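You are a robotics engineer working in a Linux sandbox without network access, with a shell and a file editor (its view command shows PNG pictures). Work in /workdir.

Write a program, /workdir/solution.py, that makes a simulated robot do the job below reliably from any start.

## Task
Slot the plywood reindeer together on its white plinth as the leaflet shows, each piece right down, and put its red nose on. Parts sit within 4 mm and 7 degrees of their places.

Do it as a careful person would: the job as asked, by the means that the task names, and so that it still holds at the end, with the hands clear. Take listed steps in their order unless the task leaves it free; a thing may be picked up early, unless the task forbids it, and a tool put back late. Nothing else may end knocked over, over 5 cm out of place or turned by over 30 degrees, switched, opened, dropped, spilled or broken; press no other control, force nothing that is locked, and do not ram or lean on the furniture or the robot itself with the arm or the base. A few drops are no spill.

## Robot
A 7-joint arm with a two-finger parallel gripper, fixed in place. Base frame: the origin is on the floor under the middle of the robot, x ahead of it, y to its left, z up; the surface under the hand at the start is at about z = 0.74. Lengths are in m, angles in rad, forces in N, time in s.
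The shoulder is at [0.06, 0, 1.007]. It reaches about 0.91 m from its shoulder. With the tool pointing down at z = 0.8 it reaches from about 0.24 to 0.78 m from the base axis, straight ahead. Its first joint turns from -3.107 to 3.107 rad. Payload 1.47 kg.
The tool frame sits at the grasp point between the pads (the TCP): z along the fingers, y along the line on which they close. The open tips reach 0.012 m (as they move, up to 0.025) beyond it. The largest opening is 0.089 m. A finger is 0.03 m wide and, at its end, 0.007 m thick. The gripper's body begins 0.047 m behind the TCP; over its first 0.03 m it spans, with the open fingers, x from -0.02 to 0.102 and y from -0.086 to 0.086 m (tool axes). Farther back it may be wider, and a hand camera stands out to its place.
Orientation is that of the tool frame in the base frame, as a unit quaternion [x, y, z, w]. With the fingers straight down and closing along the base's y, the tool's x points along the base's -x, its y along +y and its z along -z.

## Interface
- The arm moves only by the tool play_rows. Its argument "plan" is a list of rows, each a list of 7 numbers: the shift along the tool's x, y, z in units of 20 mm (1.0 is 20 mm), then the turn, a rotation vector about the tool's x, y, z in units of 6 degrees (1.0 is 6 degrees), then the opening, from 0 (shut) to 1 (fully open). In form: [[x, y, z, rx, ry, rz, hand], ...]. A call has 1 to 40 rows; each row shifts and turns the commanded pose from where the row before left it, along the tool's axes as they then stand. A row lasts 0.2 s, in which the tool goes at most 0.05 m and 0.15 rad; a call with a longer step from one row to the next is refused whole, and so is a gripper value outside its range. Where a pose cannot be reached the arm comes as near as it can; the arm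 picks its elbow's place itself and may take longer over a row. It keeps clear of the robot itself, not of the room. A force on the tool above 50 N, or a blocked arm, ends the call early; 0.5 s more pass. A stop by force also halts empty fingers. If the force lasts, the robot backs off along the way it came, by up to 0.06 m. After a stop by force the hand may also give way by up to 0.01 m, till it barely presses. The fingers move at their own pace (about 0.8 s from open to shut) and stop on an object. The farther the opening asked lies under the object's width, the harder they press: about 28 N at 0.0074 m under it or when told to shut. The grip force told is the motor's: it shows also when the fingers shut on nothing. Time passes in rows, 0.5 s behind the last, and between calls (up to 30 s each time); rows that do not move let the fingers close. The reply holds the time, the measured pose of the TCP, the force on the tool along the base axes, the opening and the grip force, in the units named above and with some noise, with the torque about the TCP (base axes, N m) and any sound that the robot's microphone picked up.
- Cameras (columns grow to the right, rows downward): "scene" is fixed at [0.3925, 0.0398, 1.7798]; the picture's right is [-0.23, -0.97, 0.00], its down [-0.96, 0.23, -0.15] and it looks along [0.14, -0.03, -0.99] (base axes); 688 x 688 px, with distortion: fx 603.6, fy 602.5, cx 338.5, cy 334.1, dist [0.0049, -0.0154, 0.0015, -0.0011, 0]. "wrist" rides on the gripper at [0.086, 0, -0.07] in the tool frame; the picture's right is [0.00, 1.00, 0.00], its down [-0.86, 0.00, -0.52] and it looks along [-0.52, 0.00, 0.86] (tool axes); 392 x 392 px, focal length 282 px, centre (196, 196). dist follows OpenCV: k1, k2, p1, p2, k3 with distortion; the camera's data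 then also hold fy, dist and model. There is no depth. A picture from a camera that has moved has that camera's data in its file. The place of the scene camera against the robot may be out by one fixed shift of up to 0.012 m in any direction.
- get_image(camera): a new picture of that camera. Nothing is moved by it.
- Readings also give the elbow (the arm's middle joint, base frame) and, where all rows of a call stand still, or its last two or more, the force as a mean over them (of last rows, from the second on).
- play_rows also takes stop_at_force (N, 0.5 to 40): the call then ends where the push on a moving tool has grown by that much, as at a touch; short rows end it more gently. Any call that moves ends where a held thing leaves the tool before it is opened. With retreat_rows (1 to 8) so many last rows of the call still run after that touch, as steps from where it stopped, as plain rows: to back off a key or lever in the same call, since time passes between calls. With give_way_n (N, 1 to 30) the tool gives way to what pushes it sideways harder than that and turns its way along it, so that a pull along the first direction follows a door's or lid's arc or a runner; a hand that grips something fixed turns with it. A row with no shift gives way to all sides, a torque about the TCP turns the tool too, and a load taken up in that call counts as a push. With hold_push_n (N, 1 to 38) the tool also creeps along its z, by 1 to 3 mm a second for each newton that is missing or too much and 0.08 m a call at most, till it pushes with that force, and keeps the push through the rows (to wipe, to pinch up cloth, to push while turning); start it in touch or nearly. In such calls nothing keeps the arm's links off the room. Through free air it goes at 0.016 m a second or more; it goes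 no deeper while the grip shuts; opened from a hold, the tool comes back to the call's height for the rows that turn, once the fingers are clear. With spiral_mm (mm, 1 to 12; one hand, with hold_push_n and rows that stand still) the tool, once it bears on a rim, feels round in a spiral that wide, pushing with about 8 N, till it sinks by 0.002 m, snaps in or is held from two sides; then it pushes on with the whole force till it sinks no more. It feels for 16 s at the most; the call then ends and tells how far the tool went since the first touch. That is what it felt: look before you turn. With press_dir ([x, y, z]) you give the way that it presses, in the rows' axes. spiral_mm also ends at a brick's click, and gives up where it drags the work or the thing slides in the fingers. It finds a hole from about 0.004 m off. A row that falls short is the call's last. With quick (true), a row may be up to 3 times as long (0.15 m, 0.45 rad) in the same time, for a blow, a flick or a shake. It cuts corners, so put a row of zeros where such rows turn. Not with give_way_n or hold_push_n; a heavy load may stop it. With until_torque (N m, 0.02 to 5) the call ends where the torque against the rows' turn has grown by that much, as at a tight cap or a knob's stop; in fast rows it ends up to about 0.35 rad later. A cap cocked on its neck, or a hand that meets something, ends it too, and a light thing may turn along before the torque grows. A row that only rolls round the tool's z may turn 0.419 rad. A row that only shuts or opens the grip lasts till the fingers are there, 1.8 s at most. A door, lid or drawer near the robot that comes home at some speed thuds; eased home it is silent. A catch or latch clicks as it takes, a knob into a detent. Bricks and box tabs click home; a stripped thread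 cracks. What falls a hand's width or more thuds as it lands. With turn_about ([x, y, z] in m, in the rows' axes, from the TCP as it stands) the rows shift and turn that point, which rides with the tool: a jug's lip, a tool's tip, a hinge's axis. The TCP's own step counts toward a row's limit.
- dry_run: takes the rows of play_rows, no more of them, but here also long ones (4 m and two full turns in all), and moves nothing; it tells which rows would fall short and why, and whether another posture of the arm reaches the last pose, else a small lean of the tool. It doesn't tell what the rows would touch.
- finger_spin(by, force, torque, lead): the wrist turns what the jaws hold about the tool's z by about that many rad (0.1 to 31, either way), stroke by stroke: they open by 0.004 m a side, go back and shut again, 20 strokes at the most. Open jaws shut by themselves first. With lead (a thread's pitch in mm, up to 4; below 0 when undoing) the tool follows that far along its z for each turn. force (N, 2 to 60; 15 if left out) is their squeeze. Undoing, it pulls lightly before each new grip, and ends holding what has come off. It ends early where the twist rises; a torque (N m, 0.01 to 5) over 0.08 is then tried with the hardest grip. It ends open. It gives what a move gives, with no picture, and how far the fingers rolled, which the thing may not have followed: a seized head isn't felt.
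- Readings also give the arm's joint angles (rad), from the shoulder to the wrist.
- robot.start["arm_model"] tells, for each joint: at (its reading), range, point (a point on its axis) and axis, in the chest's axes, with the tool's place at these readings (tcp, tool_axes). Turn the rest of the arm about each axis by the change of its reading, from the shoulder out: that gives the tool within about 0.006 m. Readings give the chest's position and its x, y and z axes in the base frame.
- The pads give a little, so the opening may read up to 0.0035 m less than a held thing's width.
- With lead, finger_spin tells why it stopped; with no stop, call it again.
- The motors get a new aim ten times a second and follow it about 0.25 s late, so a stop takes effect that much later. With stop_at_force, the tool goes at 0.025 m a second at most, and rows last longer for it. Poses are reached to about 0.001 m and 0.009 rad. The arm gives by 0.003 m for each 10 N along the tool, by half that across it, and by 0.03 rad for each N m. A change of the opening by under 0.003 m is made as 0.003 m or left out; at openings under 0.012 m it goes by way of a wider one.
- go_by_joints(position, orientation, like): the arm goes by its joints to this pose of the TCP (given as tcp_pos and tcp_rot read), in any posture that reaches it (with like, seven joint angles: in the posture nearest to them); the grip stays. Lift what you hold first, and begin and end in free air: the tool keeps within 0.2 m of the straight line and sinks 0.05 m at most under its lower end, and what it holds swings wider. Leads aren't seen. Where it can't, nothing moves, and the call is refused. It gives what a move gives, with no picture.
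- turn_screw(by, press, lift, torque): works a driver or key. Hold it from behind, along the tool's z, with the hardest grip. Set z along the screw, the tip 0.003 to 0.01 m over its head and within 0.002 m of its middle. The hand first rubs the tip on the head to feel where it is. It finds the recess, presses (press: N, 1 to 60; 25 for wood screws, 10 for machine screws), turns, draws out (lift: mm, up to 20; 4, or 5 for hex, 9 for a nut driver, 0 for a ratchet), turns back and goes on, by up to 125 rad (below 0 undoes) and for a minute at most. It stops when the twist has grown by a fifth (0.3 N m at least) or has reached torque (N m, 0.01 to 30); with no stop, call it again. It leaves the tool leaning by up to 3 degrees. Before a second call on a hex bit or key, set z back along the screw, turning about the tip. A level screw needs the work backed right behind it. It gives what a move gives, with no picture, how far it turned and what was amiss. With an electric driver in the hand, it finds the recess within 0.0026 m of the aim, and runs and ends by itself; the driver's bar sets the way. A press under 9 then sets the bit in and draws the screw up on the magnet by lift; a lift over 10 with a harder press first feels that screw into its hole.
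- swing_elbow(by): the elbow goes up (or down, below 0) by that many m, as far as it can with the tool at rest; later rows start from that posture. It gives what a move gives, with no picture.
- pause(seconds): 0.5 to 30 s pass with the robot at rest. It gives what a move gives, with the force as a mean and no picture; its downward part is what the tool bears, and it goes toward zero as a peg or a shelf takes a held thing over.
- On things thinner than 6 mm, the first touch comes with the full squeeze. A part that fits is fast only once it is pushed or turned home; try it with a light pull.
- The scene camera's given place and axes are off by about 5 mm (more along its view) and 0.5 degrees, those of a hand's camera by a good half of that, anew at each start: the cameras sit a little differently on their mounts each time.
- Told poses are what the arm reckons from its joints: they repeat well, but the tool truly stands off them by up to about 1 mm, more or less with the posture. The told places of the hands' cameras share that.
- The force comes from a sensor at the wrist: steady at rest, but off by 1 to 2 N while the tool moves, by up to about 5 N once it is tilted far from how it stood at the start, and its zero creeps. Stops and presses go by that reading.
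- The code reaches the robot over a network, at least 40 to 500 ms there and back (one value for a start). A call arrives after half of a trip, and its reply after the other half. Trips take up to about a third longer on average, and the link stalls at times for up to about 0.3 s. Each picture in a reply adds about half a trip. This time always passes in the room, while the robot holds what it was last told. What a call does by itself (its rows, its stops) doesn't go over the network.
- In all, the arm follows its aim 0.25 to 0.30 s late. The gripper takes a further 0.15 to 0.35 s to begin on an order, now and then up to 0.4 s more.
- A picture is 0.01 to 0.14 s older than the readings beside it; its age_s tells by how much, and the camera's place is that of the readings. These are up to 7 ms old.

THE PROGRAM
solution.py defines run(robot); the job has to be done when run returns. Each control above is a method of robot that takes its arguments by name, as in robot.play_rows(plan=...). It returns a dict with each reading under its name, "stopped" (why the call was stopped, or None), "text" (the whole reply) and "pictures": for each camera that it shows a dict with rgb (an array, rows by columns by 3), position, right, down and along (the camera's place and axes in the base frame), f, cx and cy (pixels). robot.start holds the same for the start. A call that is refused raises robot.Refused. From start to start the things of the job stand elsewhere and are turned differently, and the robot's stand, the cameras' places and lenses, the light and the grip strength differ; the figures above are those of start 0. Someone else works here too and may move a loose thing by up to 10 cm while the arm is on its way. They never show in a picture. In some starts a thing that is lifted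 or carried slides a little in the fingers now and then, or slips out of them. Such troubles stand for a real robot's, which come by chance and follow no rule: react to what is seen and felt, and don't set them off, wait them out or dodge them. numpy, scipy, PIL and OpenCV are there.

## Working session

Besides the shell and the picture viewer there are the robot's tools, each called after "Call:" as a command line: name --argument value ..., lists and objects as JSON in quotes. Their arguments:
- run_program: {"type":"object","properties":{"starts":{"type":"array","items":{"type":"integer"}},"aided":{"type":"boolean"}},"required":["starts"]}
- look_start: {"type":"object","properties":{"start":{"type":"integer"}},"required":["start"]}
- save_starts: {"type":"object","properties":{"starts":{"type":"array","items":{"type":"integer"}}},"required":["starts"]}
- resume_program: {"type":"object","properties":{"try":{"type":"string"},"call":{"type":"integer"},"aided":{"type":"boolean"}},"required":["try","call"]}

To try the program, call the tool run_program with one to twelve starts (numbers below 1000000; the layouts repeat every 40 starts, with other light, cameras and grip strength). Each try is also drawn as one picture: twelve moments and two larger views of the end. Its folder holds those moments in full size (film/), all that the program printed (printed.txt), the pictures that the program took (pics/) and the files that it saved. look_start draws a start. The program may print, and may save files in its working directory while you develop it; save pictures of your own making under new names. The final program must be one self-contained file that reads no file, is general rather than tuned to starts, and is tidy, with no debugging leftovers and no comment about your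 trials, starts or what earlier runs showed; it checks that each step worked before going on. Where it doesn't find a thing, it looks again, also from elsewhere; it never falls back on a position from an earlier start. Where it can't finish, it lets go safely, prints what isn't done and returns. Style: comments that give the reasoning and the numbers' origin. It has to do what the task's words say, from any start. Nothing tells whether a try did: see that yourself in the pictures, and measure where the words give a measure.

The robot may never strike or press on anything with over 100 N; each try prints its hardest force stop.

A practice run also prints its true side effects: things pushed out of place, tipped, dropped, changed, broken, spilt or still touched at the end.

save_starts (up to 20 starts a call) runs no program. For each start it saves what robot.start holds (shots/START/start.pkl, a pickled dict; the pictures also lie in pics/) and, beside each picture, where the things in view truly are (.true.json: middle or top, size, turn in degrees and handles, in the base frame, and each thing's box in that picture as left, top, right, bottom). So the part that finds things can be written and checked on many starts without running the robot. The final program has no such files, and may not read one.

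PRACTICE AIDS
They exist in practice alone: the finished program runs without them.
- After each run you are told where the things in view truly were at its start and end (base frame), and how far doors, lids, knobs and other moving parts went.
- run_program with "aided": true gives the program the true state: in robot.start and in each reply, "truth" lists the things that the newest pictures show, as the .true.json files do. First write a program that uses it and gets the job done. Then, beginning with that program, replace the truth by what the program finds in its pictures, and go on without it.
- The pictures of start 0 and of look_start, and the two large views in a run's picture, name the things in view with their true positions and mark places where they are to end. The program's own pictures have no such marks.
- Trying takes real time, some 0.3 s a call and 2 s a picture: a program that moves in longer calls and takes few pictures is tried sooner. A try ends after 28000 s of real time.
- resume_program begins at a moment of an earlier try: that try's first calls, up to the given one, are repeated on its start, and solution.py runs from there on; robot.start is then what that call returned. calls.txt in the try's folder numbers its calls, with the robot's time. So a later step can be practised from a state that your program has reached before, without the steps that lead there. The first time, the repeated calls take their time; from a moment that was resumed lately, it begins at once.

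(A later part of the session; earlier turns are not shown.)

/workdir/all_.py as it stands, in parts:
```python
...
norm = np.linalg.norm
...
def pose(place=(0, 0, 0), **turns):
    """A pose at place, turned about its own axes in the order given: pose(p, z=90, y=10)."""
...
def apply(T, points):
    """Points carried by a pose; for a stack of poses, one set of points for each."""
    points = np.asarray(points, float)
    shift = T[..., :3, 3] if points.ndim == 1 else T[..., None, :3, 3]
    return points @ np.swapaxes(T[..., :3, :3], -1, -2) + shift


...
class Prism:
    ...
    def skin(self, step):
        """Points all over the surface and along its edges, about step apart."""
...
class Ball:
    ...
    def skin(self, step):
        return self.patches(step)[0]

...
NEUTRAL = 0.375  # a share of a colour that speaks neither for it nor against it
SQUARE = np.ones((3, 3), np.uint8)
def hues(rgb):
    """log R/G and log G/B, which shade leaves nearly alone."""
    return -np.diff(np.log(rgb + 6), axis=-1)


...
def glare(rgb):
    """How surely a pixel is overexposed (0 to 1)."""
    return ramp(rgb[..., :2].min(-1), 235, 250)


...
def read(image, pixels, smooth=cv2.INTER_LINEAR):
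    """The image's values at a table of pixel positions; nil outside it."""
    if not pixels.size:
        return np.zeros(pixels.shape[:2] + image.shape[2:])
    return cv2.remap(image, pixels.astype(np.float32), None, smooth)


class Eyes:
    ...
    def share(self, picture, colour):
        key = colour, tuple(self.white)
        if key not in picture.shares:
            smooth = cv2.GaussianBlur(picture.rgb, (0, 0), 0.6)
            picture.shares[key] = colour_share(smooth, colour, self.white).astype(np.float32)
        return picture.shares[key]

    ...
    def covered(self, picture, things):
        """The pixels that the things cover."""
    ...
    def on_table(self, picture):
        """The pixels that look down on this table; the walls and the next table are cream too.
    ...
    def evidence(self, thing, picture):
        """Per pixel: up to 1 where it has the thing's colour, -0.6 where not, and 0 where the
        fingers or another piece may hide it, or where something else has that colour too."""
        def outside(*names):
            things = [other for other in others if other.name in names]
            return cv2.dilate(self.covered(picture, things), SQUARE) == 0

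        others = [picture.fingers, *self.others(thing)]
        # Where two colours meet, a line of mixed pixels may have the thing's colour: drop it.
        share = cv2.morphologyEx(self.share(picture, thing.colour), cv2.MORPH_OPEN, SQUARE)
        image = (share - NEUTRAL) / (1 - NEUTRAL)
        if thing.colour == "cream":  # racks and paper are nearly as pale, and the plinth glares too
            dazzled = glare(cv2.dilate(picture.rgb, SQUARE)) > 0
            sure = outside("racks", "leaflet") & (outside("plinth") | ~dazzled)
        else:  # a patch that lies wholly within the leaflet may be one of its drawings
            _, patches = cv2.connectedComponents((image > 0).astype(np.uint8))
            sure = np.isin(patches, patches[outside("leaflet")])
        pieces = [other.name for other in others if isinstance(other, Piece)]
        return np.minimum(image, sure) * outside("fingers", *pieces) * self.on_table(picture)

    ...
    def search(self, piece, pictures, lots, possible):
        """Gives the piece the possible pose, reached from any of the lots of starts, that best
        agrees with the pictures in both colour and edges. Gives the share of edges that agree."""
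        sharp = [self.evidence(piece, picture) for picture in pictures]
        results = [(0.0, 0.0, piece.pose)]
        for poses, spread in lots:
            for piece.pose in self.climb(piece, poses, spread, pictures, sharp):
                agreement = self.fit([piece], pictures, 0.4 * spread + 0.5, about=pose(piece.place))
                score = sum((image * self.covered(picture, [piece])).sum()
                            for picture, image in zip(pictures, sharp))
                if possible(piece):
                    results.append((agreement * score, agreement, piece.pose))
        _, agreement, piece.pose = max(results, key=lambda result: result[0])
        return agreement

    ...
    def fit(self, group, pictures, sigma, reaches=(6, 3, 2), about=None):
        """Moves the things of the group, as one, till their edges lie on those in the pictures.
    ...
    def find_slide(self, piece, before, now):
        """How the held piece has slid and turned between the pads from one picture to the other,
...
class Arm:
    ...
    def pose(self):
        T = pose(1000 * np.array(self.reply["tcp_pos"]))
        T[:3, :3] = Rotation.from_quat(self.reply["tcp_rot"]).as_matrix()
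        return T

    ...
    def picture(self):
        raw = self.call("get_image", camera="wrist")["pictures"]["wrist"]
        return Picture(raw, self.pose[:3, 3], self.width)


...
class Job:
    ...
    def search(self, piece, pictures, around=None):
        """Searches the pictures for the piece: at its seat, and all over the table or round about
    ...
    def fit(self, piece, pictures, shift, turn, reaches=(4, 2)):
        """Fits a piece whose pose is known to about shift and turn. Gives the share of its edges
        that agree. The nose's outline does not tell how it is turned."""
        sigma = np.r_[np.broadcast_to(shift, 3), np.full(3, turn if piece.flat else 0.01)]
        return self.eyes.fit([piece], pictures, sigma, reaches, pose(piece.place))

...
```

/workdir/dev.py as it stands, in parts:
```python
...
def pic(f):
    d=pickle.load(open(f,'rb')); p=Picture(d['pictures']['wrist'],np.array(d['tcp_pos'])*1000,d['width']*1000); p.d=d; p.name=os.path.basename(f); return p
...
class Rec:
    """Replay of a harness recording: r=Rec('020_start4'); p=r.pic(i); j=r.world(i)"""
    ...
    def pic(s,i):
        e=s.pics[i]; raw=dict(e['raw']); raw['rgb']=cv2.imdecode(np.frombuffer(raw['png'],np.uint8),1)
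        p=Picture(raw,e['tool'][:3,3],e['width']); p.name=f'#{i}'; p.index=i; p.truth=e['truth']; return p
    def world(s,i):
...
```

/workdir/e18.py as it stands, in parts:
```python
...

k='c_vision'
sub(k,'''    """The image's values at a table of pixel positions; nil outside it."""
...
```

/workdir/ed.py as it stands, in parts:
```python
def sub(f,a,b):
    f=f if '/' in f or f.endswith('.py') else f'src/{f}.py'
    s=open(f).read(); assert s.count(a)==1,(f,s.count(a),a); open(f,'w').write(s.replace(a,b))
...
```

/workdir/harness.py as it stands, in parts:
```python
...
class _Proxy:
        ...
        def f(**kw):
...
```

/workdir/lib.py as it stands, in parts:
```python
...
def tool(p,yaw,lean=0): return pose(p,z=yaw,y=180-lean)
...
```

View /workdir/m.png

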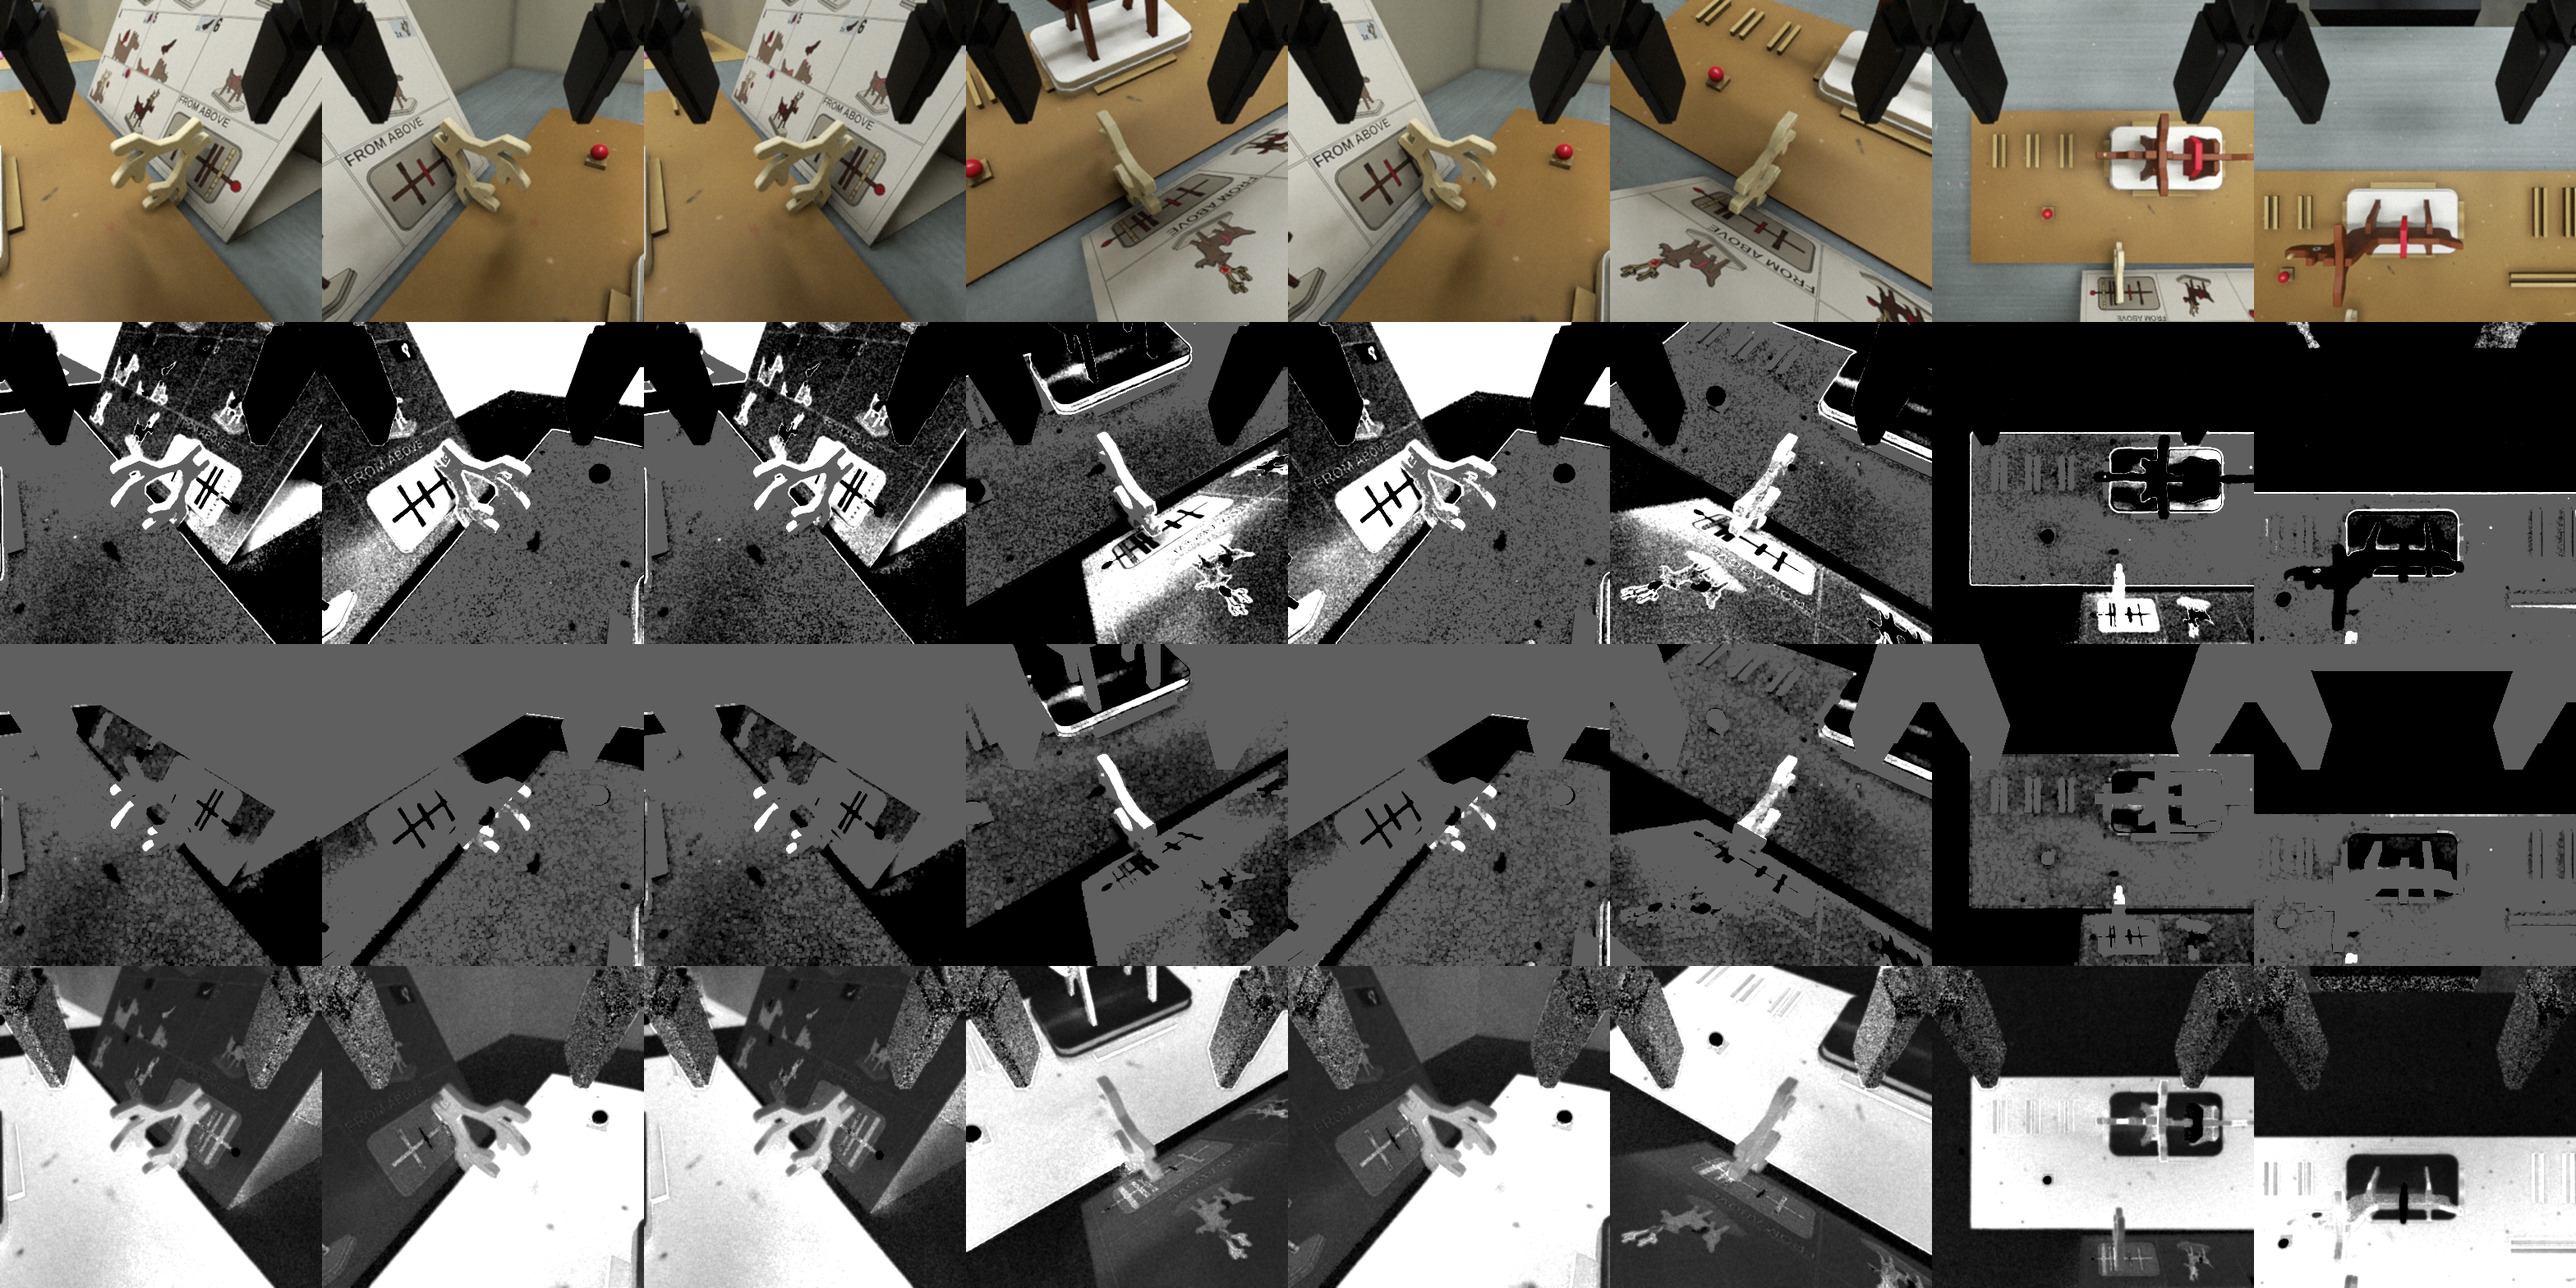

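```bash
cd /workdir && cat t34.py; echo ------; cat t47.py; echo ------; cat ed.py; cat runs/047_start205/pics/$(ls runs/047_start205/pics | grep json | tail -1); ls runs/047_start205/pics | grep png | tr '\n' ' '; cat pc.py
```

```text
# regression of all recorded searches (after the first survey) against the truth
from dev import *
pat=sys.argv[1]; only=sys.argv[2] if len(sys.argv)>2 else ''
n=bad=0
for f in sorted(glob.glob(f'runs/{pat}/log.txt')):
    run=f.split('/')[1]; L=[l for l in open(f) if ' search(' in l and only in l]
    L=[l for l in L if not '[#0 ' in l and len(re.findall(r'#(\d+)',l))>=6]
    if not L or not os.path.exists(f'runs/{run}/rec.pkl'): continue
    r=Rec(run)
    for l in L:
        name=re.search(r'search\((.*?),',l).group(1); ids=list(map(int,re.findall(r'#(\d+)',l)))
        old=float(re.search(r'-> ([\d.]+)',l).group(1))
        j=r.world(ids[-1]); p=j.by[name]; pics=[r.pic(i) for i in ids]
        tr=[x for pc in pics for x in pc.truth or [] if name.split()[-1] in x['name'].split()[-1]]
        p.pose=None; t0=time.time(); found=j.search(p,pics); n+=1
        err=None
        if found and tr:
            c=apply(p.pose,(p.skin.min(0)+p.skin.max(0))/2); x=min(tr,key=lambda x:norm(np.array(x['centre'])*1000-c)); err=norm(np.array(x['centre'])*1000-c)
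        ok=found and err is not None and err<8
        bad+=not ok
        if not ok or old<0.8: print(run,name,ids[0],'old',old,'now',found,err and round(err,1),'truth',tr and (tr[-1]['centre'],tr[-1].get('tilt')),round(time.time()-t0,1),flush=True)
print(n,bad)
------
# replay of the first survey for all recorded runs
from dev import *
from multiprocessing import Pool
def one(run):
    try: r=Rec(run)
    except Exception: return run,None
    if len(r.pics)<8 or r.pics[0]['state']['things']['plinth'][0] is not None: return run,None
    j=r.world(0); pics=[r.pic(i) for i in range(6)]; j.survey=lambda:pics
    j.get_bearings(); out=[]
    for p in j.pieces:
        tr=[x for pc in pics for x in pc.truth or [] if p.name.split()[-1] in x['name'].split()[-1]]
        if p.pose is None: out.append(99); continue
        if not tr: out.append(-1); continue
        c=apply(p.pose,(p.skin.min(0)+p.skin.max(0))/2); out.append(round(min(norm(np.array(x['centre'])*1000-c) for x in tr)+ (50 if p.flat and p.pose[2,2]<0.99 else 0)))
    return run,out
if __name__=='__main__':
    runs=sorted(f.split('/')[1] for pat in sys.argv[1:] for f in glob.glob(f'runs/{pat}/rec.pkl'))
    with Pool(2) as P:
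        for run,out in P.imap(one,runs):
            if out: print(run,out,'BAD' if max(out)>8 else '',flush=True)
------
def sub(f,a,b):
    f=f if '/' in f or f.endswith('.py') else f'src/{f}.py'
    s=open(f).read(); assert s.count(a)==1,(f,s.count(a),a); open(f,'w').write(s.replace(a,b))
def between_marks(f,a,b,new):
    f=f if '/' in f or f.endswith('.py') else f'src/{f}.py'
    s=open(f).read(); assert s.count(a)==1,(f,s.count(a),a); i=s.index(a); j=s.index(b,i) if b else len(s); open(f,'w').write(s[:i]+new+s[j:])
{"position": [0.4717, 0.4007, 1.2003], "right": [-0.0014, -1.0, -0.0028], "down": [-1.0, 0.0014, 0.002], "along": [-0.002, 0.0028, -1.0], "f": 281.5, "cx": 196.0, "cy": 196.0, "age_s": 0.103}000_scene.png 000_wrist.png 008_wrist.png 011_wrist.png 015_wrist.png 019_wrist.png 022_wrist.png 026_wrist.png 033_wrist.png 037_wrist.png 043_wrist.png 048_wrist.png 050_wrist.png 056_wrist.png 066_wrist.png 070_wrist.png 073_wrist.png 078_wrist.png 084_wrist.png 089_wrist.png 091_wrist.png 096_wrist.png 107_wrist.png 110_wrist.png 116_wrist.png 121_wrist.png 123_wrist.png 127_wrist.png 136_wrist.png 140_wrist.png 143_wrist.png 148_wrist.png 153_wrist.png 158_wrist.png 160_wrist.png 164_wrist.png 174_wrist.png 177_wrist.png 180_wrist.png 184_wrist.png 189_wrist.png 193_wrist.png 196_wrist.png 200_wrist.png 209_wrist.png 212_wrist.png 216_wrist.png 219_wrist.png 224_wrist.png 228_wrist.png 231_wrist.png 235_wrist.png 244_wrist.png 247_wrist.png 250_wrist.png 253_wrist.png 259_wrist.png 263_wrist.png 265_wrist.png 273_wrist.png 276_wrist.png 279_wrist.png 282_wrist.png 286_wrist.png 289_wrist.png 292_wrist.png 295_wrist.png 299_wrist.png 302_wrist.png 307_wrist.png 311_wrist.png 313_wrist.png 319_wrist.png 327_wrist.png 331_wrist.png 334_wrist.png 337_wrist.png 340_wrist.png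 344_wrist.png 352_wrist.png 355_wrist.png 358_wrist.png 361_wrist.png 364_wrist.png 367_wrist.png 376_wrist.png 379_wrist.png 382_wrist.png 385_wrist.png 388_wrist.png 392_wrist.png 400_wrist.png 403_wrist.png 406_wrist.png 409_wrist.png 412_wrist.png 416_wrist.png 424_wrist.png 427_wrist.png 430_wrist.png 433_wrist.png 436_wrist.png 440_wrist.png 448_wrist.png 451_wrist.png 454_wrist.png 457_wrist.png 460_wrist.png 463_wrist.png 472_wrist.png 475_wrist.png 478_wrist.png 481_wrist.png 484_wrist.png 487_wrist.png 496_wrist.png 499_wrist.png 502_wrist.png 505_wrist.png 508_wrist.png 511_wrist.png import cv2,glob,sys,numpy as np
r=sys.argv[1]; cols=int(sys.argv[2]); sc=float(sys.argv[3])
fs=sorted(glob.glob(f'runs/{r}/pics/*_wrist.png'),key=lambda f:int(f.split('/')[-1].split('_')[0]))[1:]
cs=[int(l.split()[0]) for l in open(f'runs/{r}/calls.txt') if 'get_image' in l]
m=dict(zip(cs,fs)); ims=[]
for c in sys.argv[4:]:
    im=cv2.imread(m[int(c)]); im=(255*(im/255)**0.75).astype(np.uint8); im=cv2.resize(im,None,fx=sc,fy=sc,interpolation=cv2.INTER_CUBIC)[::-1,::-1].copy(); cv2.putText(im,'c'+c,(5,20),0,0.6,(0,255,255),2); ims.append(im)
while len(ims)%cols: ims.append(0*ims[0])
cv2.imwrite('m.png',np.vstack([np.hstack(ims[i:i+cols]) for i in range(0,len(ims),cols)]))
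```

```bash
cd /workdir && cat src/d_arm.py src/b_kit.py
```

```text
# --------------------------------------------------------------------------------------------------
# Moving
# --------------------------------------------------------------------------------------------------

OPEN = 88.8  # the widest opening


class Setback(Exception):
    """A step did not work. The job goes on from a new look at things."""


class Slipped(Setback):
    """What the hand held has left it."""


class FellShort(Setback):
    """The arm could not follow a path to its end."""


class NoWay(Setback):
    """No clear way was found; the arm has not moved."""


def hand_pose(place, yaw, lean=0):
    """Fingers down; at yaw 180 they close along y and the camera is on the far side. A lean tips
    the hand toward the camera's side, which lowers the camera."""
    return pose(place, z=yaw, y=180 - lean)


def view_pose(target, distance, yaw, pitch):
    """The tool's pose when the camera looks at target, pitch degrees off straight down."""
    camera = pose(target, z=yaw, y=180 - pitch) @ pose((0, 0, -distance), z=90)
    return camera @ inv(MOUNT)


def swing_and_spin(T):
    """The tool's attitude as a swing away from straight down, and a spin about the upright that
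    is counted from 'camera away from the robot', where the last joint is in mid range."""
    swing = turn_between(-UP, T[..., :3, 2])
    x_axis = Rotation.from_rotvec(-swing, degrees=True).apply(T[..., :3, 0].copy())
    return swing, wrap(heading(x_axis) - heading(T[..., :3, 3]))


def between(a, b, step):
    """Poses from a (left out) to b, at most step mm and 7 degrees apart (a row may turn 8.6). The
    hand never spins through 'camera toward the robot', where the last joint has its ends."""
    ends = []
    for T in (a, b):
        swing, spin = swing_and_spin(T)
        ends.append(np.r_[T[:3, 3], swing, 180 + spin + heading(T[:3, 3])])
    change = ends[1] - ends[0]
    count = int(max(norm(change[:3]) / step, (norm(change[3:6]) + abs(change[6])) / 7)) + 1
    return [twisted(v[:6]) @ hand_pose((0, 0, 0), v[6]) for v in np.linspace(*ends, count + 1)[1:]]


class Arm:
    """The robot's calls, in millimetres and poses."""

    def __init__(self, robot):
        self.robot, self.reply = robot, robot.start
        second_joint = robot.start["arm_model"]["point"][1]
        self.shoulder = 1000 * np.add(robot.start["chest position"], second_joint)
        self.opening = OPEN  # as asked for

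    @property
    def pose(self):
        T = pose(1000 * np.array(self.reply["tcp_pos"]))
        T[:3, :3] = Rotation.from_quat(self.reply["tcp_rot"]).as_matrix()
        return T

    @property
    def width(self):
        return 1000 * self.reply["width"]

    @property
    def elbow(self):
        return 1000 * np.array(self.reply["elbow"])

    @property
    def tangled(self):
        """Whether the wrist has flipped over, or a rolling joint is within 1 rad of its ends."""
        angles = self.reply["joint angles"]
        return angles[5] < 0 or max(map(abs, angles[:5:2])) > 2.05

    def call(self, control, **arguments):
        try:
            return getattr(self.robot, control)(**arguments)
        except self.robot.Refused as refusal:
            raise NoWay(f"{control} was refused: {refusal}") from None

    def rows(self, path):
        poses = np.array([self.pose, *path])
        steps = twist_of(inv(poses[:-1]) @ poses[1:]) / [20, 20, 20, 6, 6, 6]  # the rows' units
        return [[*map(float, step), float(self.opening / OPEN)] for step in steps]

    def can_follow(self, path):
        """Asks the robot whether all of the path is in reach; one call takes 40 rows."""
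        path = [path[i] for i in np.unique(np.linspace(0, len(path) - 1, 40).round().astype(int))]
        return "every row is in reach" in self.call("dry_run", plan=self.rows(path))["text"]

    def play(self, rows, **guard):
        """Gives whether the guard ended the rows; any other stop is a setback."""
        for first in range(0, len(rows), 40):
            self.reply = self.call("play_rows", plan=rows[first:first + 40], **guard)
            stopped = self.reply["stopped"]
            if stopped and "left the tool" in stopped:
                raise Slipped("the piece slipped out of the fingers")
            if stopped and not guard:
                raise Setback(stopped)
            if stopped:
                return True
        return False

    def follow(self, path, touch=None):
        """Goes along the path and comes to rest; two more rows make up for the arm's lag. With
        touch (N) it goes slowly and stops at that force; gives whether it did."""
        rows = self.rows([*path, path[-1], path[-1]])
        touched = self.play(rows, stop_at_force=touch) if touch else self.play(rows)
        if not touched and norm(self.pose[:3, 3] - path[-1][:3, 3]) > 12:
            raise FellShort("the arm fell short of its goal")
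        return touched

    def straight(self, goal, step=15, touch=None):
        return self.follow(between(self.pose, goal, step), touch)

    def press_down(self, path, **feeling):
        """Presses down lightly, first at rest and then all along the path."""
        rows, down = self.rows([self.pose] * 3 + path), (-self.pose[2, :3]).tolist()
        self.play(rows, hold_push_n=6, press_dir=down, **feeling)

    def grip(self, opening):
        """A single row that does not move the arm lasts till the fingers are there."""
        self.opening = min(opening, OPEN)
        self.play([[0, 0, 0, 0, 0, 0, float(self.opening / OPEN)]])

    def unfold(self, goal):
        """Goes to goal by the joints, into the posture that has the elbow up and all joints in mid
        range. On straight paths the arm picks its own posture, which drifts toward their ends."""
        bearing = float(np.radians(heading(goal[:3, 3])))
        turn = Rotation.from_matrix(goal[:3, :3]).as_quat()
        self.reply = self.call("go_by_joints", position=(goal[:3, 3] / 1000).tolist(),
                               orientation=turn.tolist(), like=[bearing, 0, 0, 2, 0, 1, bearing])
        if self.reply["stopped"]:
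            raise Setback(self.reply["stopped"])
        self.reply = self.call("pause", seconds=0.5)

    def raise_elbow(self, height):
        self.reply = self.call("swing_elbow", by=float(height / 1000))

    def picture(self):
        raw = self.call("get_image", camera="wrist")["pictures"]["wrist"]
        return Picture(raw, self.pose[:3, 3], self.width)


# --------------------------------------------------------------------------------------------------
# The kit. Its measures were taken from wrist pictures rectified onto the faces of the parts.
# A piece's frame has x along the ply, y across it and z up, with the origin at its lower edge.
# --------------------------------------------------------------------------------------------------

def mirrored(half):
    return half + [(-x, z) for x, z in reversed(half)]


def rounded(length, width, radius):
    """The outline of a rectangle with round corners."""
    return [(sx * (length / 2 - radius) + radius * np.cos(np.radians(start + a)),
             sz * (width / 2 - radius) + radius * np.sin(np.radians(start + a)))
            for sx, sz, start in ((1, 1, 0), (-1, 1, 90), (-1, -1, 180), (1, -1, 270))
            for a in (0, 22.5, 45, 67.5, 90)]


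PLY = 9.0
LEGS = mirrored([
    (8.3, 57), (15.1, 49.1), (26.9, 13.5), (26, 2.5), (27.5, 0), (40.5, 0), (42, 2.5), (42.2, 12.1),
    (29.8, 69.2), (28.6, 92.2), (20.9, 102), (6.4, 102), (5, 99.5), (5, 80)])
SADDLE = mirrored([(5, 24.5), (5, 2.6), (7, 0.3), (28.7, 0.5), (28.7, 26.1), (17.9, 45.7)])
EARS = mirrored([
    (5, 12), (5, 2.5), (6.9, 0), (14.9, 0.2), (18.9, 11.5), (34.1, 13.6), (45.1, 29.5), (28, 31.2),
    (14.4, 25)])
ANTLERS = mirrored([
    (5, 13.9), (5, 2.5), (7, 0), (15.7, 0.4), (15.9, 26.3), (24.8, 40.5), (45.3, 48.6),
    (52.5, 65.1), (51.4, 69.3), (47.7, 70.8), (44.3, 69.4), (42.8, 66.6), (38.2, 55.7), (31, 52.9),
    (29.6, 56.9), (32.9, 65.3), (28.7, 86.9), (26.7, 90), (23.4, 90.7), (20.4, 89.3), (19, 86),
    (21.1, 71.9), (15, 76.4), (10.6, 76.5), (8, 72.8), (9.4, 68.6), (19.8, 59.4), (18.4, 47.6),
    (5.3, 27)])
BODY = [
    (-65.2, 0.5), (-52, 0.5), (-50, 2.7), (-50, 22), (-40, 22), (-40, 2.7), (-38, 0.5), (38, 0.5),
    (40, 2.7), (40, 22), (50, 22), (50, 2.7), (52, 0.5), (60.5, 0.3), (75.8, 16.5), (79.8, 60.4),
    (87.9, 82.6), (123.9, 82.7), (133.7, 90.4), (133.2, 103.4), (109, 103.5), (100.6, 111.9),
    (97.7, 125.5), (92, 125.7), (89, 123.7), (89.7, 113.4), (79.9, 113.6), (79.4, 123.1),
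    (77.6, 125.7), (68, 125.7), (65.2, 123.5), (65.8, 115.5), (55.9, 115.7), (55.4, 123.6),
    (53.8, 126), (46.8, 125), (42.8, 107.9), (38.3, 70.4), (28.2, 56.4), (-1.7, 56.9), (-2.5, 53.7),
    (-2.5, 44.3), (-12.8, 44.4), (-13, 54.1), (-14.8, 56.5), (-58.4, 56.8), (-72.4, 70.1),
    (-86.9, 75.4), (-86.7, 60.9), (-77.2, 47.7), (-79.4, 14.6)]
NOSE = Ball(radius=10.5, height=19.0, hole=3.5)

# Where a piece is taken by its faces: (x, z) of the fingertips, the best place first. Deep grips
# hold best; the flanks of saddle and ears let the fingers pass beside the body.
FACE_HOLDS = {
    "legs": [(0, 45), (0, 62), (-20, 75), (20, 75), (-30, 20), (30, 20)],
    "body": [(2, 21), (10, 31), (60, 76), (-45, 30), (60, 30), (105, 90)],
    "saddle": [(-23, 14), (23, 14), (0, 26)],
    "ears": [(-23, 11.5), (23, 11.5), (0, 12)],
    "antlers": [(-22, 32), (22, 32), (0, 21), (-25, 45), (25, 45)]}
# Where a piece that lies flat is taken by two opposite edges: (x, z) midway between them, the
# direction from one to the other in degrees off x, the width there, and the play to either side.
# The edges are parallel, or a side faces a corner: from a taper the pads would squeeze it out.
EDGE_HOLDS = {
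    "legs": [(0, 82, 0, 59, 8), (-28, 37, -15, 17, 8), (28, 37, 15, 17, 8),
             (-34, 7, 0, 16, 0), (34, 7, 0, 16, 0)],
    "body": [(14, 28.5, 90, 56, 8), (-28, 28.5, 90, 56, 8), (62, 78, -20, 46, 4),
             (-42, 30, 45, 75, 0)],
    "saddle": [(0, 13, 0, 57.4, 8), (0, 23, 90, 45.4, 16), (-2, 17, 29, 62.6, 0),
               (2, 17, -29, 62.6, 0)],
    "ears": [(0, 12.5, 90, 25, 8), (-30, 22, 82, 18.3, 4), (30, 22, -82, 18.3, 4)],
    "antlers": [(0, 13, 0, 31.6, 8), (-28, 64, 24, 44, 4), (28, 64, -24, 44, 4),
                (-32, 68.6, 68, 47, 4), (32, 68.6, -68, 47, 4)]}
# Where the nose's centre lies on the pads: beside their middle, and behind their tips. Only with
# the nose near a corner can the hand lean far without the pads touching the table.
BALL_HOLDS = [(0, 7), (0, 5.5), (-5, 5.5), (5, 5.5), (-10, 5), (10, 5)]
PEG = (122.2, 0, 103.6)  # its foot on the body's snout
PLINTH_HEIGHT = 26.0
BOARD_THICKNESS = 9.0
TABLE_END = 650.0  # either side of the board's middle; a wall or another table follows


class Thing:
    """Something in the room. Its shapes are matched with pictures; its rest only takes up room.
    Its skin is a cloud of points on all of these, grain apart."""

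    def __init__(self, name, colour, shapes, rest=(), grain=3.0, at=None):
        self.name, self.colour, self.grain = name, colour, grain
        self.shapes, self.solids = shapes, [*shapes, *rest]
        self.pose = at  # None if unknown; in the base frame, or in the tool frame while it is held
        self.held = False

    @cached_property
    def skin(self):
        return np.vstack([solid.skin(self.grain) for solid in self.solids])

    @cached_property
    def patches(self):
        """About a hundred patches, whatever the thing's size."""
        area = norm(self.shapes[0].patches(2.0)[1], axis=1).sum()
        return self.shapes[0].patches(np.sqrt(area / 100))

    @cached_property
    def core(self):
        """Points 3 mm under the surface. What the thing merely touches stays away from these."""
        points, areas = self.shapes[0].patches(2.5)
        points = points - 3 * unit(areas)
        if isinstance(self.shapes[0], Ball):
            return points[areas[:, 2] > 0]  # the lower half has the hole for a peg
        return points[cKDTree(self.shapes[0].skin(1.0)).query(points)[0] > 2.7]

    @cached_property
    def middle(self):
        if isinstance(self.shapes[0], Ball):
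            return self.shapes[0].centre
        points, areas = self.shapes[0].patches(2.0)
        return np.average(points, 0, norm(areas, axis=1))

    @property
    def place(self):
        return apply(self.pose, self.middle)

    def pose_at(self, tool):
        """Its pose in the base frame when the tool is at the given pose."""
        return tool @ self.pose if self.held else self.pose


class Piece(Thing):
    """A part to be put on. It ends at seat in its parent's frame, after sliding down by travel.
    Turned about its upright by any multiple of symmetry (degrees) it is the same. rails: where
    those that hold it up on the board begin and end, and their height."""

    def __init__(self, name, colour, shapes, parent, seat, travel, symmetry, rails=None):
        super().__init__(name, colour, shapes)
        self.parent, self.seat, self.travel, self.rails = parent, seat, travel, rails
        self.kind = name.split()[-1]
        self.flat = isinstance(shapes[0], Prism)
        self.twins = np.array([pose(z=angle) for angle in range(0, 360, symmetry)])

    def distinct(self, poses, count):
        """The first count poses that are unlike all before them, by 12 mm at some point."""
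        marks = self.middle + 35 * np.eye(3) * self.flat
        points, kept = apply(poses, marks), []
        left = np.ones(len(poses), bool)
        while left.any() and len(kept) < count:
            kept.append(poses[left.argmax()])
            gaps = norm(points[:, None] - apply(kept[-1] @ self.twins, marks), axis=-1)
            left &= gaps.max(2).min(1) > 12
        return np.array(kept)


def make_kit():
    """The board, the plinth, and the pieces in the leaflet's order. Board and plinth have their
    origins in the middle of their tops; the plinth's x points to the reindeer's head."""
    level = pose(x=90)
    slab = Prism(mirrored([(380, -150), (380, 150)]), BOARD_THICKNESS,
                 raised(level, -BOARD_THICKNESS / 2), creases=False)
    board = Thing("board", "board", [slab], grain=5.0)
    mortises = [[(x - 5.2, z - 8.5), (x + 5.2, z - 8.5), (x + 5.2, z + 8.5), (x - 5.2, z + 8.5)]
                for x in (-45, 45) for z in (-34, 34)]
    upper = Prism(rounded(204, 114, 15), 20, raised(level, -10), mortises, creases=False)
    lower = Prism(rounded(210, 120, 18), 14, raised(level, -19), creases=False)
    plinth = Thing("plinth", "white", [upper], [lower], grain=5.0)

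    def crosswise(name, colour, outline, parent, x, z, travel, rails):
        seat = pose((x, 0, z), z=90)
        return Piece(name, colour, [Prism(outline, PLY)], parent, seat, travel, 180, rails)

    # A piece is seated when the floors of the two slots meet; its travel is their joint depth.
    body = Piece("body", "brown", [Prism(BODY, PLY)], plinth, pose((0, 0, 46)), 44, 360,
                 (-72, 68, 12))
    return board, plinth, [
        crosswise("front legs", "brown", LEGS, plinth, 45, -12, 12, (-48, 48, 12)),
        crosswise("hind legs", "brown", LEGS, plinth, -45, -12, 12, (-48, 48, 12)),
        body,
        crosswise("saddle", "red", SADDLE, body, -7.7, 20.5, 36, (-32, 32, 9)),
        crosswise("ears", "brown", EARS, body, 60.5, 103.8, 22, (-32, 32, 9)),
        crosswise("antlers", "cream", ANTLERS, body, 84.6, 100.3, 25.5, (-32, 32, 9)),
        Piece("nose", "red", [NOSE], body, pose(PEG), 11, 15)]


def make_leaflet(board):
    """Not the leaflet itself but all the room it may take, in the board's frame: it stands behind
    the board, up to 90 mm off its middle, is 420 mm wide and leans back by 35 degrees."""
    sheet = box((-310, 310), (0, 4), (0, 330), pose((0, 150, -BOARD_THICKNESS), x=-35))
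    return Thing("leaflet", None, [], [sheet], grain=8.0, at=board.pose)


def make_racks(board, plinth, pieces):
    """What is glued to the board, in its frame: bars round the plinth, and two rails beside each
    piece or a block under the nose, taken from where the pieces stand at first."""
    floor = inv(board.pose) @ raised(plinth.pose, -PLINTH_HEIGHT)
    parts = []
    for side in (-1, 1):
        parts.append(box((-62, 62), (60.5 * side, 72 * side), (0, 8), floor))
        parts.append(box((105.5 * side, 117 * side), (-36, 36), (0, 8), floor))
    for piece in pieces:
        if piece.pose is None or angle_between(piece.pose[:3, 2], UP) > 10:
            continue
        T = inv(board.pose) @ piece.pose
        floor = pose((*T[:2, 3], 0), z=heading(T[:3, 0]) * piece.flat)
        if piece.flat:
            *length, height = piece.rails
            parts += [box(length, (5 * side, 12 * side), (0, height), floor) for side in (-1, 1)]
        else:
            parts.append(box((-12, 12), (-12, 12), (0, 8), floor))
            parts.append(box((-2, 2), (-2, 2), (8, 18), floor))
    return Thing("racks", "board", [], parts, at=board.pose)


def fingertip(opening):
    """How far the tips reach beyond the TCP: the fingers swing on links 55 mm long."""
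    return np.sqrt(55.0 ** 2 - (opening / 2 - 8.9) ** 2) - 30.0


def finger_limits(opening):
    """The two fingers as boxes in the tool frame: thin ends, thick roots, and the links behind."""
    tip, y = fingertip(opening), opening / 2
    limits = [((-15, 15), (y, y + 7), (tip - 14, tip)),
              ((-15, 15), (y, y + 14), (tip - 50, tip - 14)),
              ((-18, 18), (y, y + 26), (tip - 60, tip - 48)),
              ((-18, 18), (y, y + 52 - opening / 9), (tip - 105, tip - 60))]
    return [(x, sorted(np.multiply(y, side)), z) for x, y, z in limits for side in (-1, 1)]


def make_fingers(opening):
    """The fingers as a calibrated wrist camera sees them; their ends show 2.5 mm short of their
    reach, and their side toward the camera is a little wider than the pads."""
    profile = np.array([(0, -37), (8.6, -37), (8.6, -16.7), (7.5, -16.7), (7.5, 0), (0, 0)])
    profile += (opening / 2, fingertip(opening) - 2.5)
    ends = [Prism(profile, 29.4, pose((0.6, 0, 0), z=side), bevel=0, creases=False)
            for side in (-90, 90)]
    roots = [box(x, y, (z[0], min(z[1], profile[0, 1] + 2)))
             for x, y, z in finger_limits(opening)[2:]]
    fingers = Thing("fingers", "black", ends, roots, at=np.eye(4))
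    fingers.held = True
    return fingers
```

```bash
cd /workdir && cat > t61.py <<'E'
# antlers in front of the leaflet: survey and close-up searches, several seeds
from dev import *
from multiprocessing import Pool
r=Rec('049_start205')
TRUE=r.world(69).by['antlers'].pose
SETS=[(range(19,25),0),(range(31,37),0),(range(37,43),0),(range(43,49),0),(range(49,55),0),(range(61,67),0),((25,26),1),(range(27,31),1),((55,56),1),(range(57,61),1)]
def err(p):
    if p.pose is None: return 99
    return min(norm(apply(p.pose,p.skin)-apply(TRUE@t,p.skin),axis=1).max() for t in p.twins)
def one(a):
    ids,close=a; ids=list(ids); out=[]
    pics=[r.pic(i) for i in ids]
    for seed in range(4):
        j=r.world(ids[-1]); p=j.by['antlers']; j.eyes.dice=np.random.default_rng(seed); p.pose=None
        S=j.eyes.search; res=[]
        def s2(*a): v=S(*a); res.append((v,err(p))); return v
        j.eyes.search=s2
        j.search(p,pics,np.array([776,-35,795.]) if close else None)
        out.append('%.2f/%-3.0f'%res[0])
    p.pose=TRUE
    return ids,out,round(j.fit(p,pics,3,3,(8,4,2)),2)
if __name__=='__main__':
    with Pool(2) as P:
        for o in P.imap(one,SETS): print(o[0][0],len(o[0]),*o[1],'true pose:',o[2],flush=True)
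E
time python3 t61.py
```

```text
19 6 0.38/106 0.51/25  0.39/106 0.48/23  true pose: 0.89
31 6 0.45/101 0.38/101 0.42/101 0.37/101 true pose: 0.75
37 6 0.54/102 0.45/27  0.39/11  0.56/102 true pose: 0.88
43 6 0.48/101 0.37/15  0.46/101 0.48/101 true pose: 0.77
49 6 0.64/11  0.58/101 0.62/10  0.59/102 true pose: 0.92
61 6 0.74/2   0.43/100 0.38/16  0.74/2   true pose: 0.75
25 2 0.37/98  0.15/108 0.00/99  0.13/107 true pose: 0.71
27 4 0.44/5   0.29/10  0.48/4   0.30/11  true pose: 0.7
55 2 0.15/106 0.14/107 0.25/106 0.13/103 true pose: 0.71
57 4 0.23/96  0.76/0   0.45/2   0.24/11  true pose: 0.76
real	1m25.667s
user	2m35.171s
sys	0m1.892s
```

```bash
cd /workdir && cat > t62.py <<'E'
# yellow hue of paper and of the antlers, over many runs
from dev import *
for run in sorted(f.split('/')[1] for f in glob.glob('runs/03[2467]*/rec.pkl')+glob.glob('runs/04*/rec.pkl'))[::3]:
    try: r=Rec(run)
    except Exception: continue
    if len(r.pics)<20: continue
    pa=[];an=[]
    for i in range(6,len(r.pics)-1,2):
        j=r.world(i+1); p=r.pic(i); E=j.eyes
        if 'leaflet' not in j.by: continue
        sm=cv2.GaussianBlur(p.rgb,(0,0),0.6); b=(hues(sm)-E.white)[...,1]; sh=E.share(p,'cream')
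        a=j.by['antlers']
        rest=cv2.dilate(E.covered(p,[p.fingers]+[t for t in j.pieces if t.pose is not None]),SQUARE,iterations=3)==0
        m=(E.covered(p,[j.by['leaflet']])>0)&E.on_table(p)&rest&(sh>NEUTRAL)&(cv2.dilate(E.covered(p,[j.board]),SQUARE,iterations=3)==0)
        pa.append(b[cv2.erode(m.astype(np.uint8),SQUARE)>0])
        if a.pose is not None and not a.held:
            m=(cv2.erode(E.covered(p,[a]),SQUARE)>0)&(E.covered(p,[p.fingers]+[t for t in j.pieces if t.pose is not None and t is not a])==0)&(sh>0.5)
            an.append(b[m])
    pa=np.concatenate(pa); an=np.concatenate(an)
    if len(pa) and len(an): print(run,E.white,'paper',len(pa),np.percentile(pa,[10,50,90,98]),'antlers',np.percentile(an,[10,25,50,90]),flush=True)
E
time python3 t62.py
```

```text
032_start15 [-0.08  0.02] paper 15769 [0.13 0.17 0.22 0.25] antlers [0.15 0.2  0.27 0.34]
032_start19 [0.02 0.09] paper 4251 [0.11 0.14 0.2  0.25] antlers [0.14 0.19 0.23 0.32]
032_start23 [0.01 0.07] paper 10641 [0.12 0.15 0.2  0.26] antlers [0.13 0.18 0.26 0.34]
034_start26 [0.03 0.09] paper 15248 [0.12 0.15 0.21 0.25] antlers [0.15 0.2  0.27 0.33]
034_start29 [-0.    0.04] paper 8493 [0.13 0.15 0.18 0.27] antlers [0.12 0.16 0.23 0.33]
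034_start32 [0.02 0.06] paper 8980 [0.11 0.15 0.21 0.3 ] antlers [0.13 0.19 0.26 0.34]
034_start35 [0.05 0.14] paper 7571 [0.12 0.15 0.21 0.29] antlers [0.14 0.2  0.27 0.34]
036_start23 [0.01 0.07] paper 17225 [0.11 0.14 0.19 0.24] antlers [0.14 0.19 0.26 0.33]
036_start29 [-0.    0.04] paper 5743 [0.13 0.15 0.18 0.2 ] antlers [0.11 0.16 0.23 0.33]
036_start34 [0.02 0.02] paper 18535 [0.12 0.15 0.2  0.27] antlers [0.13 0.18 0.25 0.33]
037_start22 [-0.06 -0.02] paper 20810 [0.11 0.14 0.19 0.26] antlers [0.14 0.18 0.24 0.32]
037_start29 [-0.    0.04] paper 11802 [0.13 0.14 0.19 0.26] antlers [0.14 0.19 0.27 0.34]
040_start140 [-0.01  0.05] paper 11046 [0.12 0.16 0.21 0.24] antlers [0.15 0.2  0.28 0.34]
041_start148 [-0.    0.04] paper 124477 [0.05 0.14 0.2  0.27] antlers [0.1  0.18 0.26 0.34]
041_start27 [-0.01 -0.02] paper 8949 [0.12 0.15 0.19 0.27] antlers [0.16 0.21 0.27 0.34]
043_start11 [0.01 0.06] paper 12218 [0.11 0.14 0.19 0.26] antlers [0.14 0.2  0.25 0.33]
043_start3 [0.03 0.13] paper 6514 [0.11 0.14 0.19 0.27] antlers [0.12 0.17 0.25 0.33]
048_start205 [-0.01 -0.02] paper 13389 [0.11 0.16 0.21 0.24] antlers [0.17 0.2  0.27 0.34]
real	1m3.037s
user	0m58.409s
sys	0m3.969s
```

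```bash
cd /workdir && rm -rf src_bak9 && cp -r src src_bak9 && python3 - <<'E'
from ed import *
sub('c_vision','''        if thing.colour == "cream":  # racks and paper are nearly as pale, and the plinth glares too
            dazzled = glare(cv2.dilate(picture.rgb, SQUARE)) > 0
            sure = outside("racks", "leaflet") & (outside("plinth") | ~dazzled)
''','''        if thing.colour == "cream":  # racks and paper are nearly as pale, and the plinth glares too
            dazzled = glare(cv2.dilate(picture.rgb, SQUARE)) > 0
            yellow = (hues(cv2.blur(picture.rgb, (3, 3))) - self.white)[..., 1] > 0.21  # paper: 0.15
            sure = outside("racks") & (outside("leaflet") | yellow) & (outside("plinth") | ~dazzled)
''')
E
time python3 t61.py
```

```text
19 6 0.89/3   0.89/3   0.73/3   0.72/3   true pose: 0.89
31 6 0.69/2   0.76/3   0.64/6   0.71/3   true pose: 0.75
37 6 0.53/99  0.52/99  0.55/98  0.54/98  true pose: 0.88
43 6 0.76/2   0.76/2   0.77/3   0.68/4   true pose: 0.77
49 6 0.92/3   0.82/2   0.56/100 0.87/2   true pose: 0.92
61 6 0.65/2   0.75/3   0.76/3   0.64/6   true pose: 0.75
25 2 0.70/0   0.19/88  0.71/0   0.71/0   true pose: 0.71
27 4 0.69/1   0.34/8   0.70/1   0.70/0   true pose: 0.7
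55 2 0.38/9   0.71/0   0.71/0   0.70/0   true pose: 0.71
57 4 0.76/0   0.76/0   0.76/0   0.76/0   true pose: 0.76
real	1m2.008s
user	1m52.723s
sys	0m1.117s
```

```bash
cd /workdir && cat > t63.py <<'E'
# replay of all tracks of plates held by their edges, with other reaches
from dev import *
from multiprocessing import Pool
def jobs():
    for f in sorted(glob.glob('runs/*/log.txt')):
        run=f.split('/')[1]
        if run<'031' or not os.path.exists(f'runs/{run}/rec.pkl'): continue
        L=open(f).read().split('\n'); w=None; items=[]; first=None
        for i,l in enumerate(L):
            g=re.search(r' take\([a-z ]+, grip\(w(\d+)',l)
            if g: w=int(g.group(1)); first=None
            m=re.search(r'track\(([a-z ]+)\) -> #(\d+)',l)
            if m and w and w>12 and m.group(1)!='nose':
                k=int(m.group(2)); first=k-1 if first is None else first
                items.append((m.group(1),first,k))
        if items: yield run,items
def one(a):
    run,items=a; r=Rec(run); out=[]
    for name,first,k in items:
        res=[]
        for reaches in ((6,3,2),(16,8,4,2)):
            j=r.world(k); p=j.by[name]
            if not p.held: break
            p.pose=r.pics[first+1]['state']['things'][name][0]; pic=r.pic(k)
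            p.pose=j.eyes.find_slide(p,r.pic(first),pic)@p.pose
            a=j.eyes.fit([p],[pic],[1.5,0.5,1.5,0.4,2.25,0.4] if len(reaches)==3 else [1.5,1.5,1.5,1.5,2.25,1.5],reaches,about=pose((0,0,15)))
            tr=[x for x in pic.truth or [] if name.split()[-1] in x['name'].split()[-1]]
            c=apply(pic.tool@p.pose,(p.skin.min(0)+p.skin.max(0))/2)
            res.append((round(a,2),round(min([norm(np.array(x['centre'])*1000-c) for x in tr],default=-1),1),apply(p.pose,p.skin)))
        if len(res)==2: out.append((run,name,k,res[0][:2],res[1][:2],round(norm(res[0][2]-res[1][2],axis=1).max(),1)))
    return out
if __name__=='__main__':
    A=[]
    with Pool(2) as P:
        for o in P.imap(one,list(jobs())): A+=o
    for o in A:
        if o[5]>1 or o[3][0]<0.6: print(*o)
    print(len(A),np.mean([o[3] for o in A],0),np.mean([o[4] for o in A],0),np.median([o[3] for o in A],0),np.median([o[4] for o in A],0))
E
time python3 t63.py
```

```text
031_start1 ears 10 (np.float64(0.57), np.float64(9.3)) (np.float64(0.75), np.float64(6.0)) 11.2
031_start1 ears 11 (np.float64(0.56), np.float64(10.0)) (np.float64(0.74), np.float64(7.0)) 10.8
035_start25 body 37 (np.float64(0.86), np.float64(1.5)) (np.float64(0.88), np.float64(1.4)) 1.2
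036_start29 saddle 45 (np.float64(0.12), np.float64(13.3)) (np.float64(0.08), np.float64(14.8)) 5.5
036_start29 saddle 46 (np.float64(0.12), np.float64(13.3)) (np.float64(0.07), np.float64(14.7)) 5.6
036_start29 saddle 47 (np.float64(0.1), np.float64(13.3)) (np.float64(0.09), np.float64(14.8)) 5.4
036_start29 saddle 48 (np.float64(0.12), np.float64(13.2)) (np.float64(0.09), np.float64(14.8)) 5.8
036_start29 saddle 49 (np.float64(0.13), np.float64(13.3)) (np.float64(0.09), np.float64(14.7)) 5.4
036_start29 saddle 50 (np.float64(0.15), np.float64(13.3)) (np.float64(0.05), np.float64(14.5)) 4.9
036_start29 saddle 51 (np.float64(0.12), np.float64(13.3)) (np.float64(0.07), np.float64(14.6)) 5.3
036_start34 ears 59 (np.float64(0.7), np.float64(4.9)) (np.float64(0.79), np.float64(2.9)) 3.0
037_start22 ears 65 (np.float64(0.69), np.float64(2.0)) (np.float64(0.71), np.float64(1.5)) 1.3
037_start25 front legs 21 (np.float64(0.38), np.float64(1.8)) (np.float64(0.86), np.float64(1.8)) 9.6
037_start25 front legs 22 (np.float64(0.7), np.float64(1.1)) (np.float64(0.88), np.float64(1.0)) 2.5
037_start30 ears 80 (np.float64(0.78), np.float64(0.9)) (np.float64(0.8), np.float64(0.7)) 1.6
037_start34 antlers 96 (np.float64(0.86), np.float64(1.3)) (np.float64(0.74), np.float64(6.6)) 11.4
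037_start34 antlers 97 (np.float64(0.49), np.float64(1.8)) (np.float64(0.52), np.float64(7.4)) 8.4
041_start148 body 89 (np.float64(0.91), np.float64(1.7)) (np.float64(0.91), np.float64(0.8)) 2.2
041_start148 body 120 (np.float64(0.87), np.float64(2.3)) (np.float64(0.93), np.float64(2.5)) 1.8
041_start148 body 121 (np.float64(0.87), np.float64(2.0)) (np.float64(0.94), np.float64(2.2)) 1.2
049_start205 antlers 72 (np.float64(0.06), np.float64(4.8)) (np.float64(0.62), np.float64(1.3)) 6.8
147 [0.83 2.14] [0.84 2.19] [0.88 1.5 ] [0.9 1.5]
real	0m31.761s
user	0m58.608s
sys	0m3.427s
```

```bash
cd /workdir && python3 - <<'E'
from ed import *
sub('c_vision','''                agreement = self.fit([piece], pictures, 0.4 * spread + 0.5, about=pose(piece.place))
''','''                sigma, about = 0.4 * spread + 0.5, pose(piece.place)
                agreement = self.fit([piece], pictures, sigma, (10, 6, 3, 2), about)
''')
E
time python3 t61.py
```

```text
19 6 0.90/2   0.90/2   0.90/2   0.89/2   true pose: 0.89
31 6 0.70/3   0.76/3   0.75/4   0.73/3   true pose: 0.75
37 6 0.66/4   0.55/97  0.49/99  0.50/99  true pose: 0.88
43 6 0.78/3   0.77/3   0.78/4   0.79/3   true pose: 0.77
49 6 0.92/3   0.90/2   0.58/100 0.90/2   true pose: 0.92
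61 6 0.75/3   0.76/2   0.75/3   0.76/3   true pose: 0.75
25 2 0.70/0   0.19/89  0.71/0   0.71/0   true pose: 0.71
27 4 0.70/0   0.41/4   0.70/1   0.70/0   true pose: 0.7
55 2 0.50/5   0.71/0   0.71/0   0.71/0   true pose: 0.71
57 4 0.77/0   0.76/0   0.76/0   0.76/0   true pose: 0.76
real	1m10.982s
user	2m8.807s
sys	0m1.202s
```

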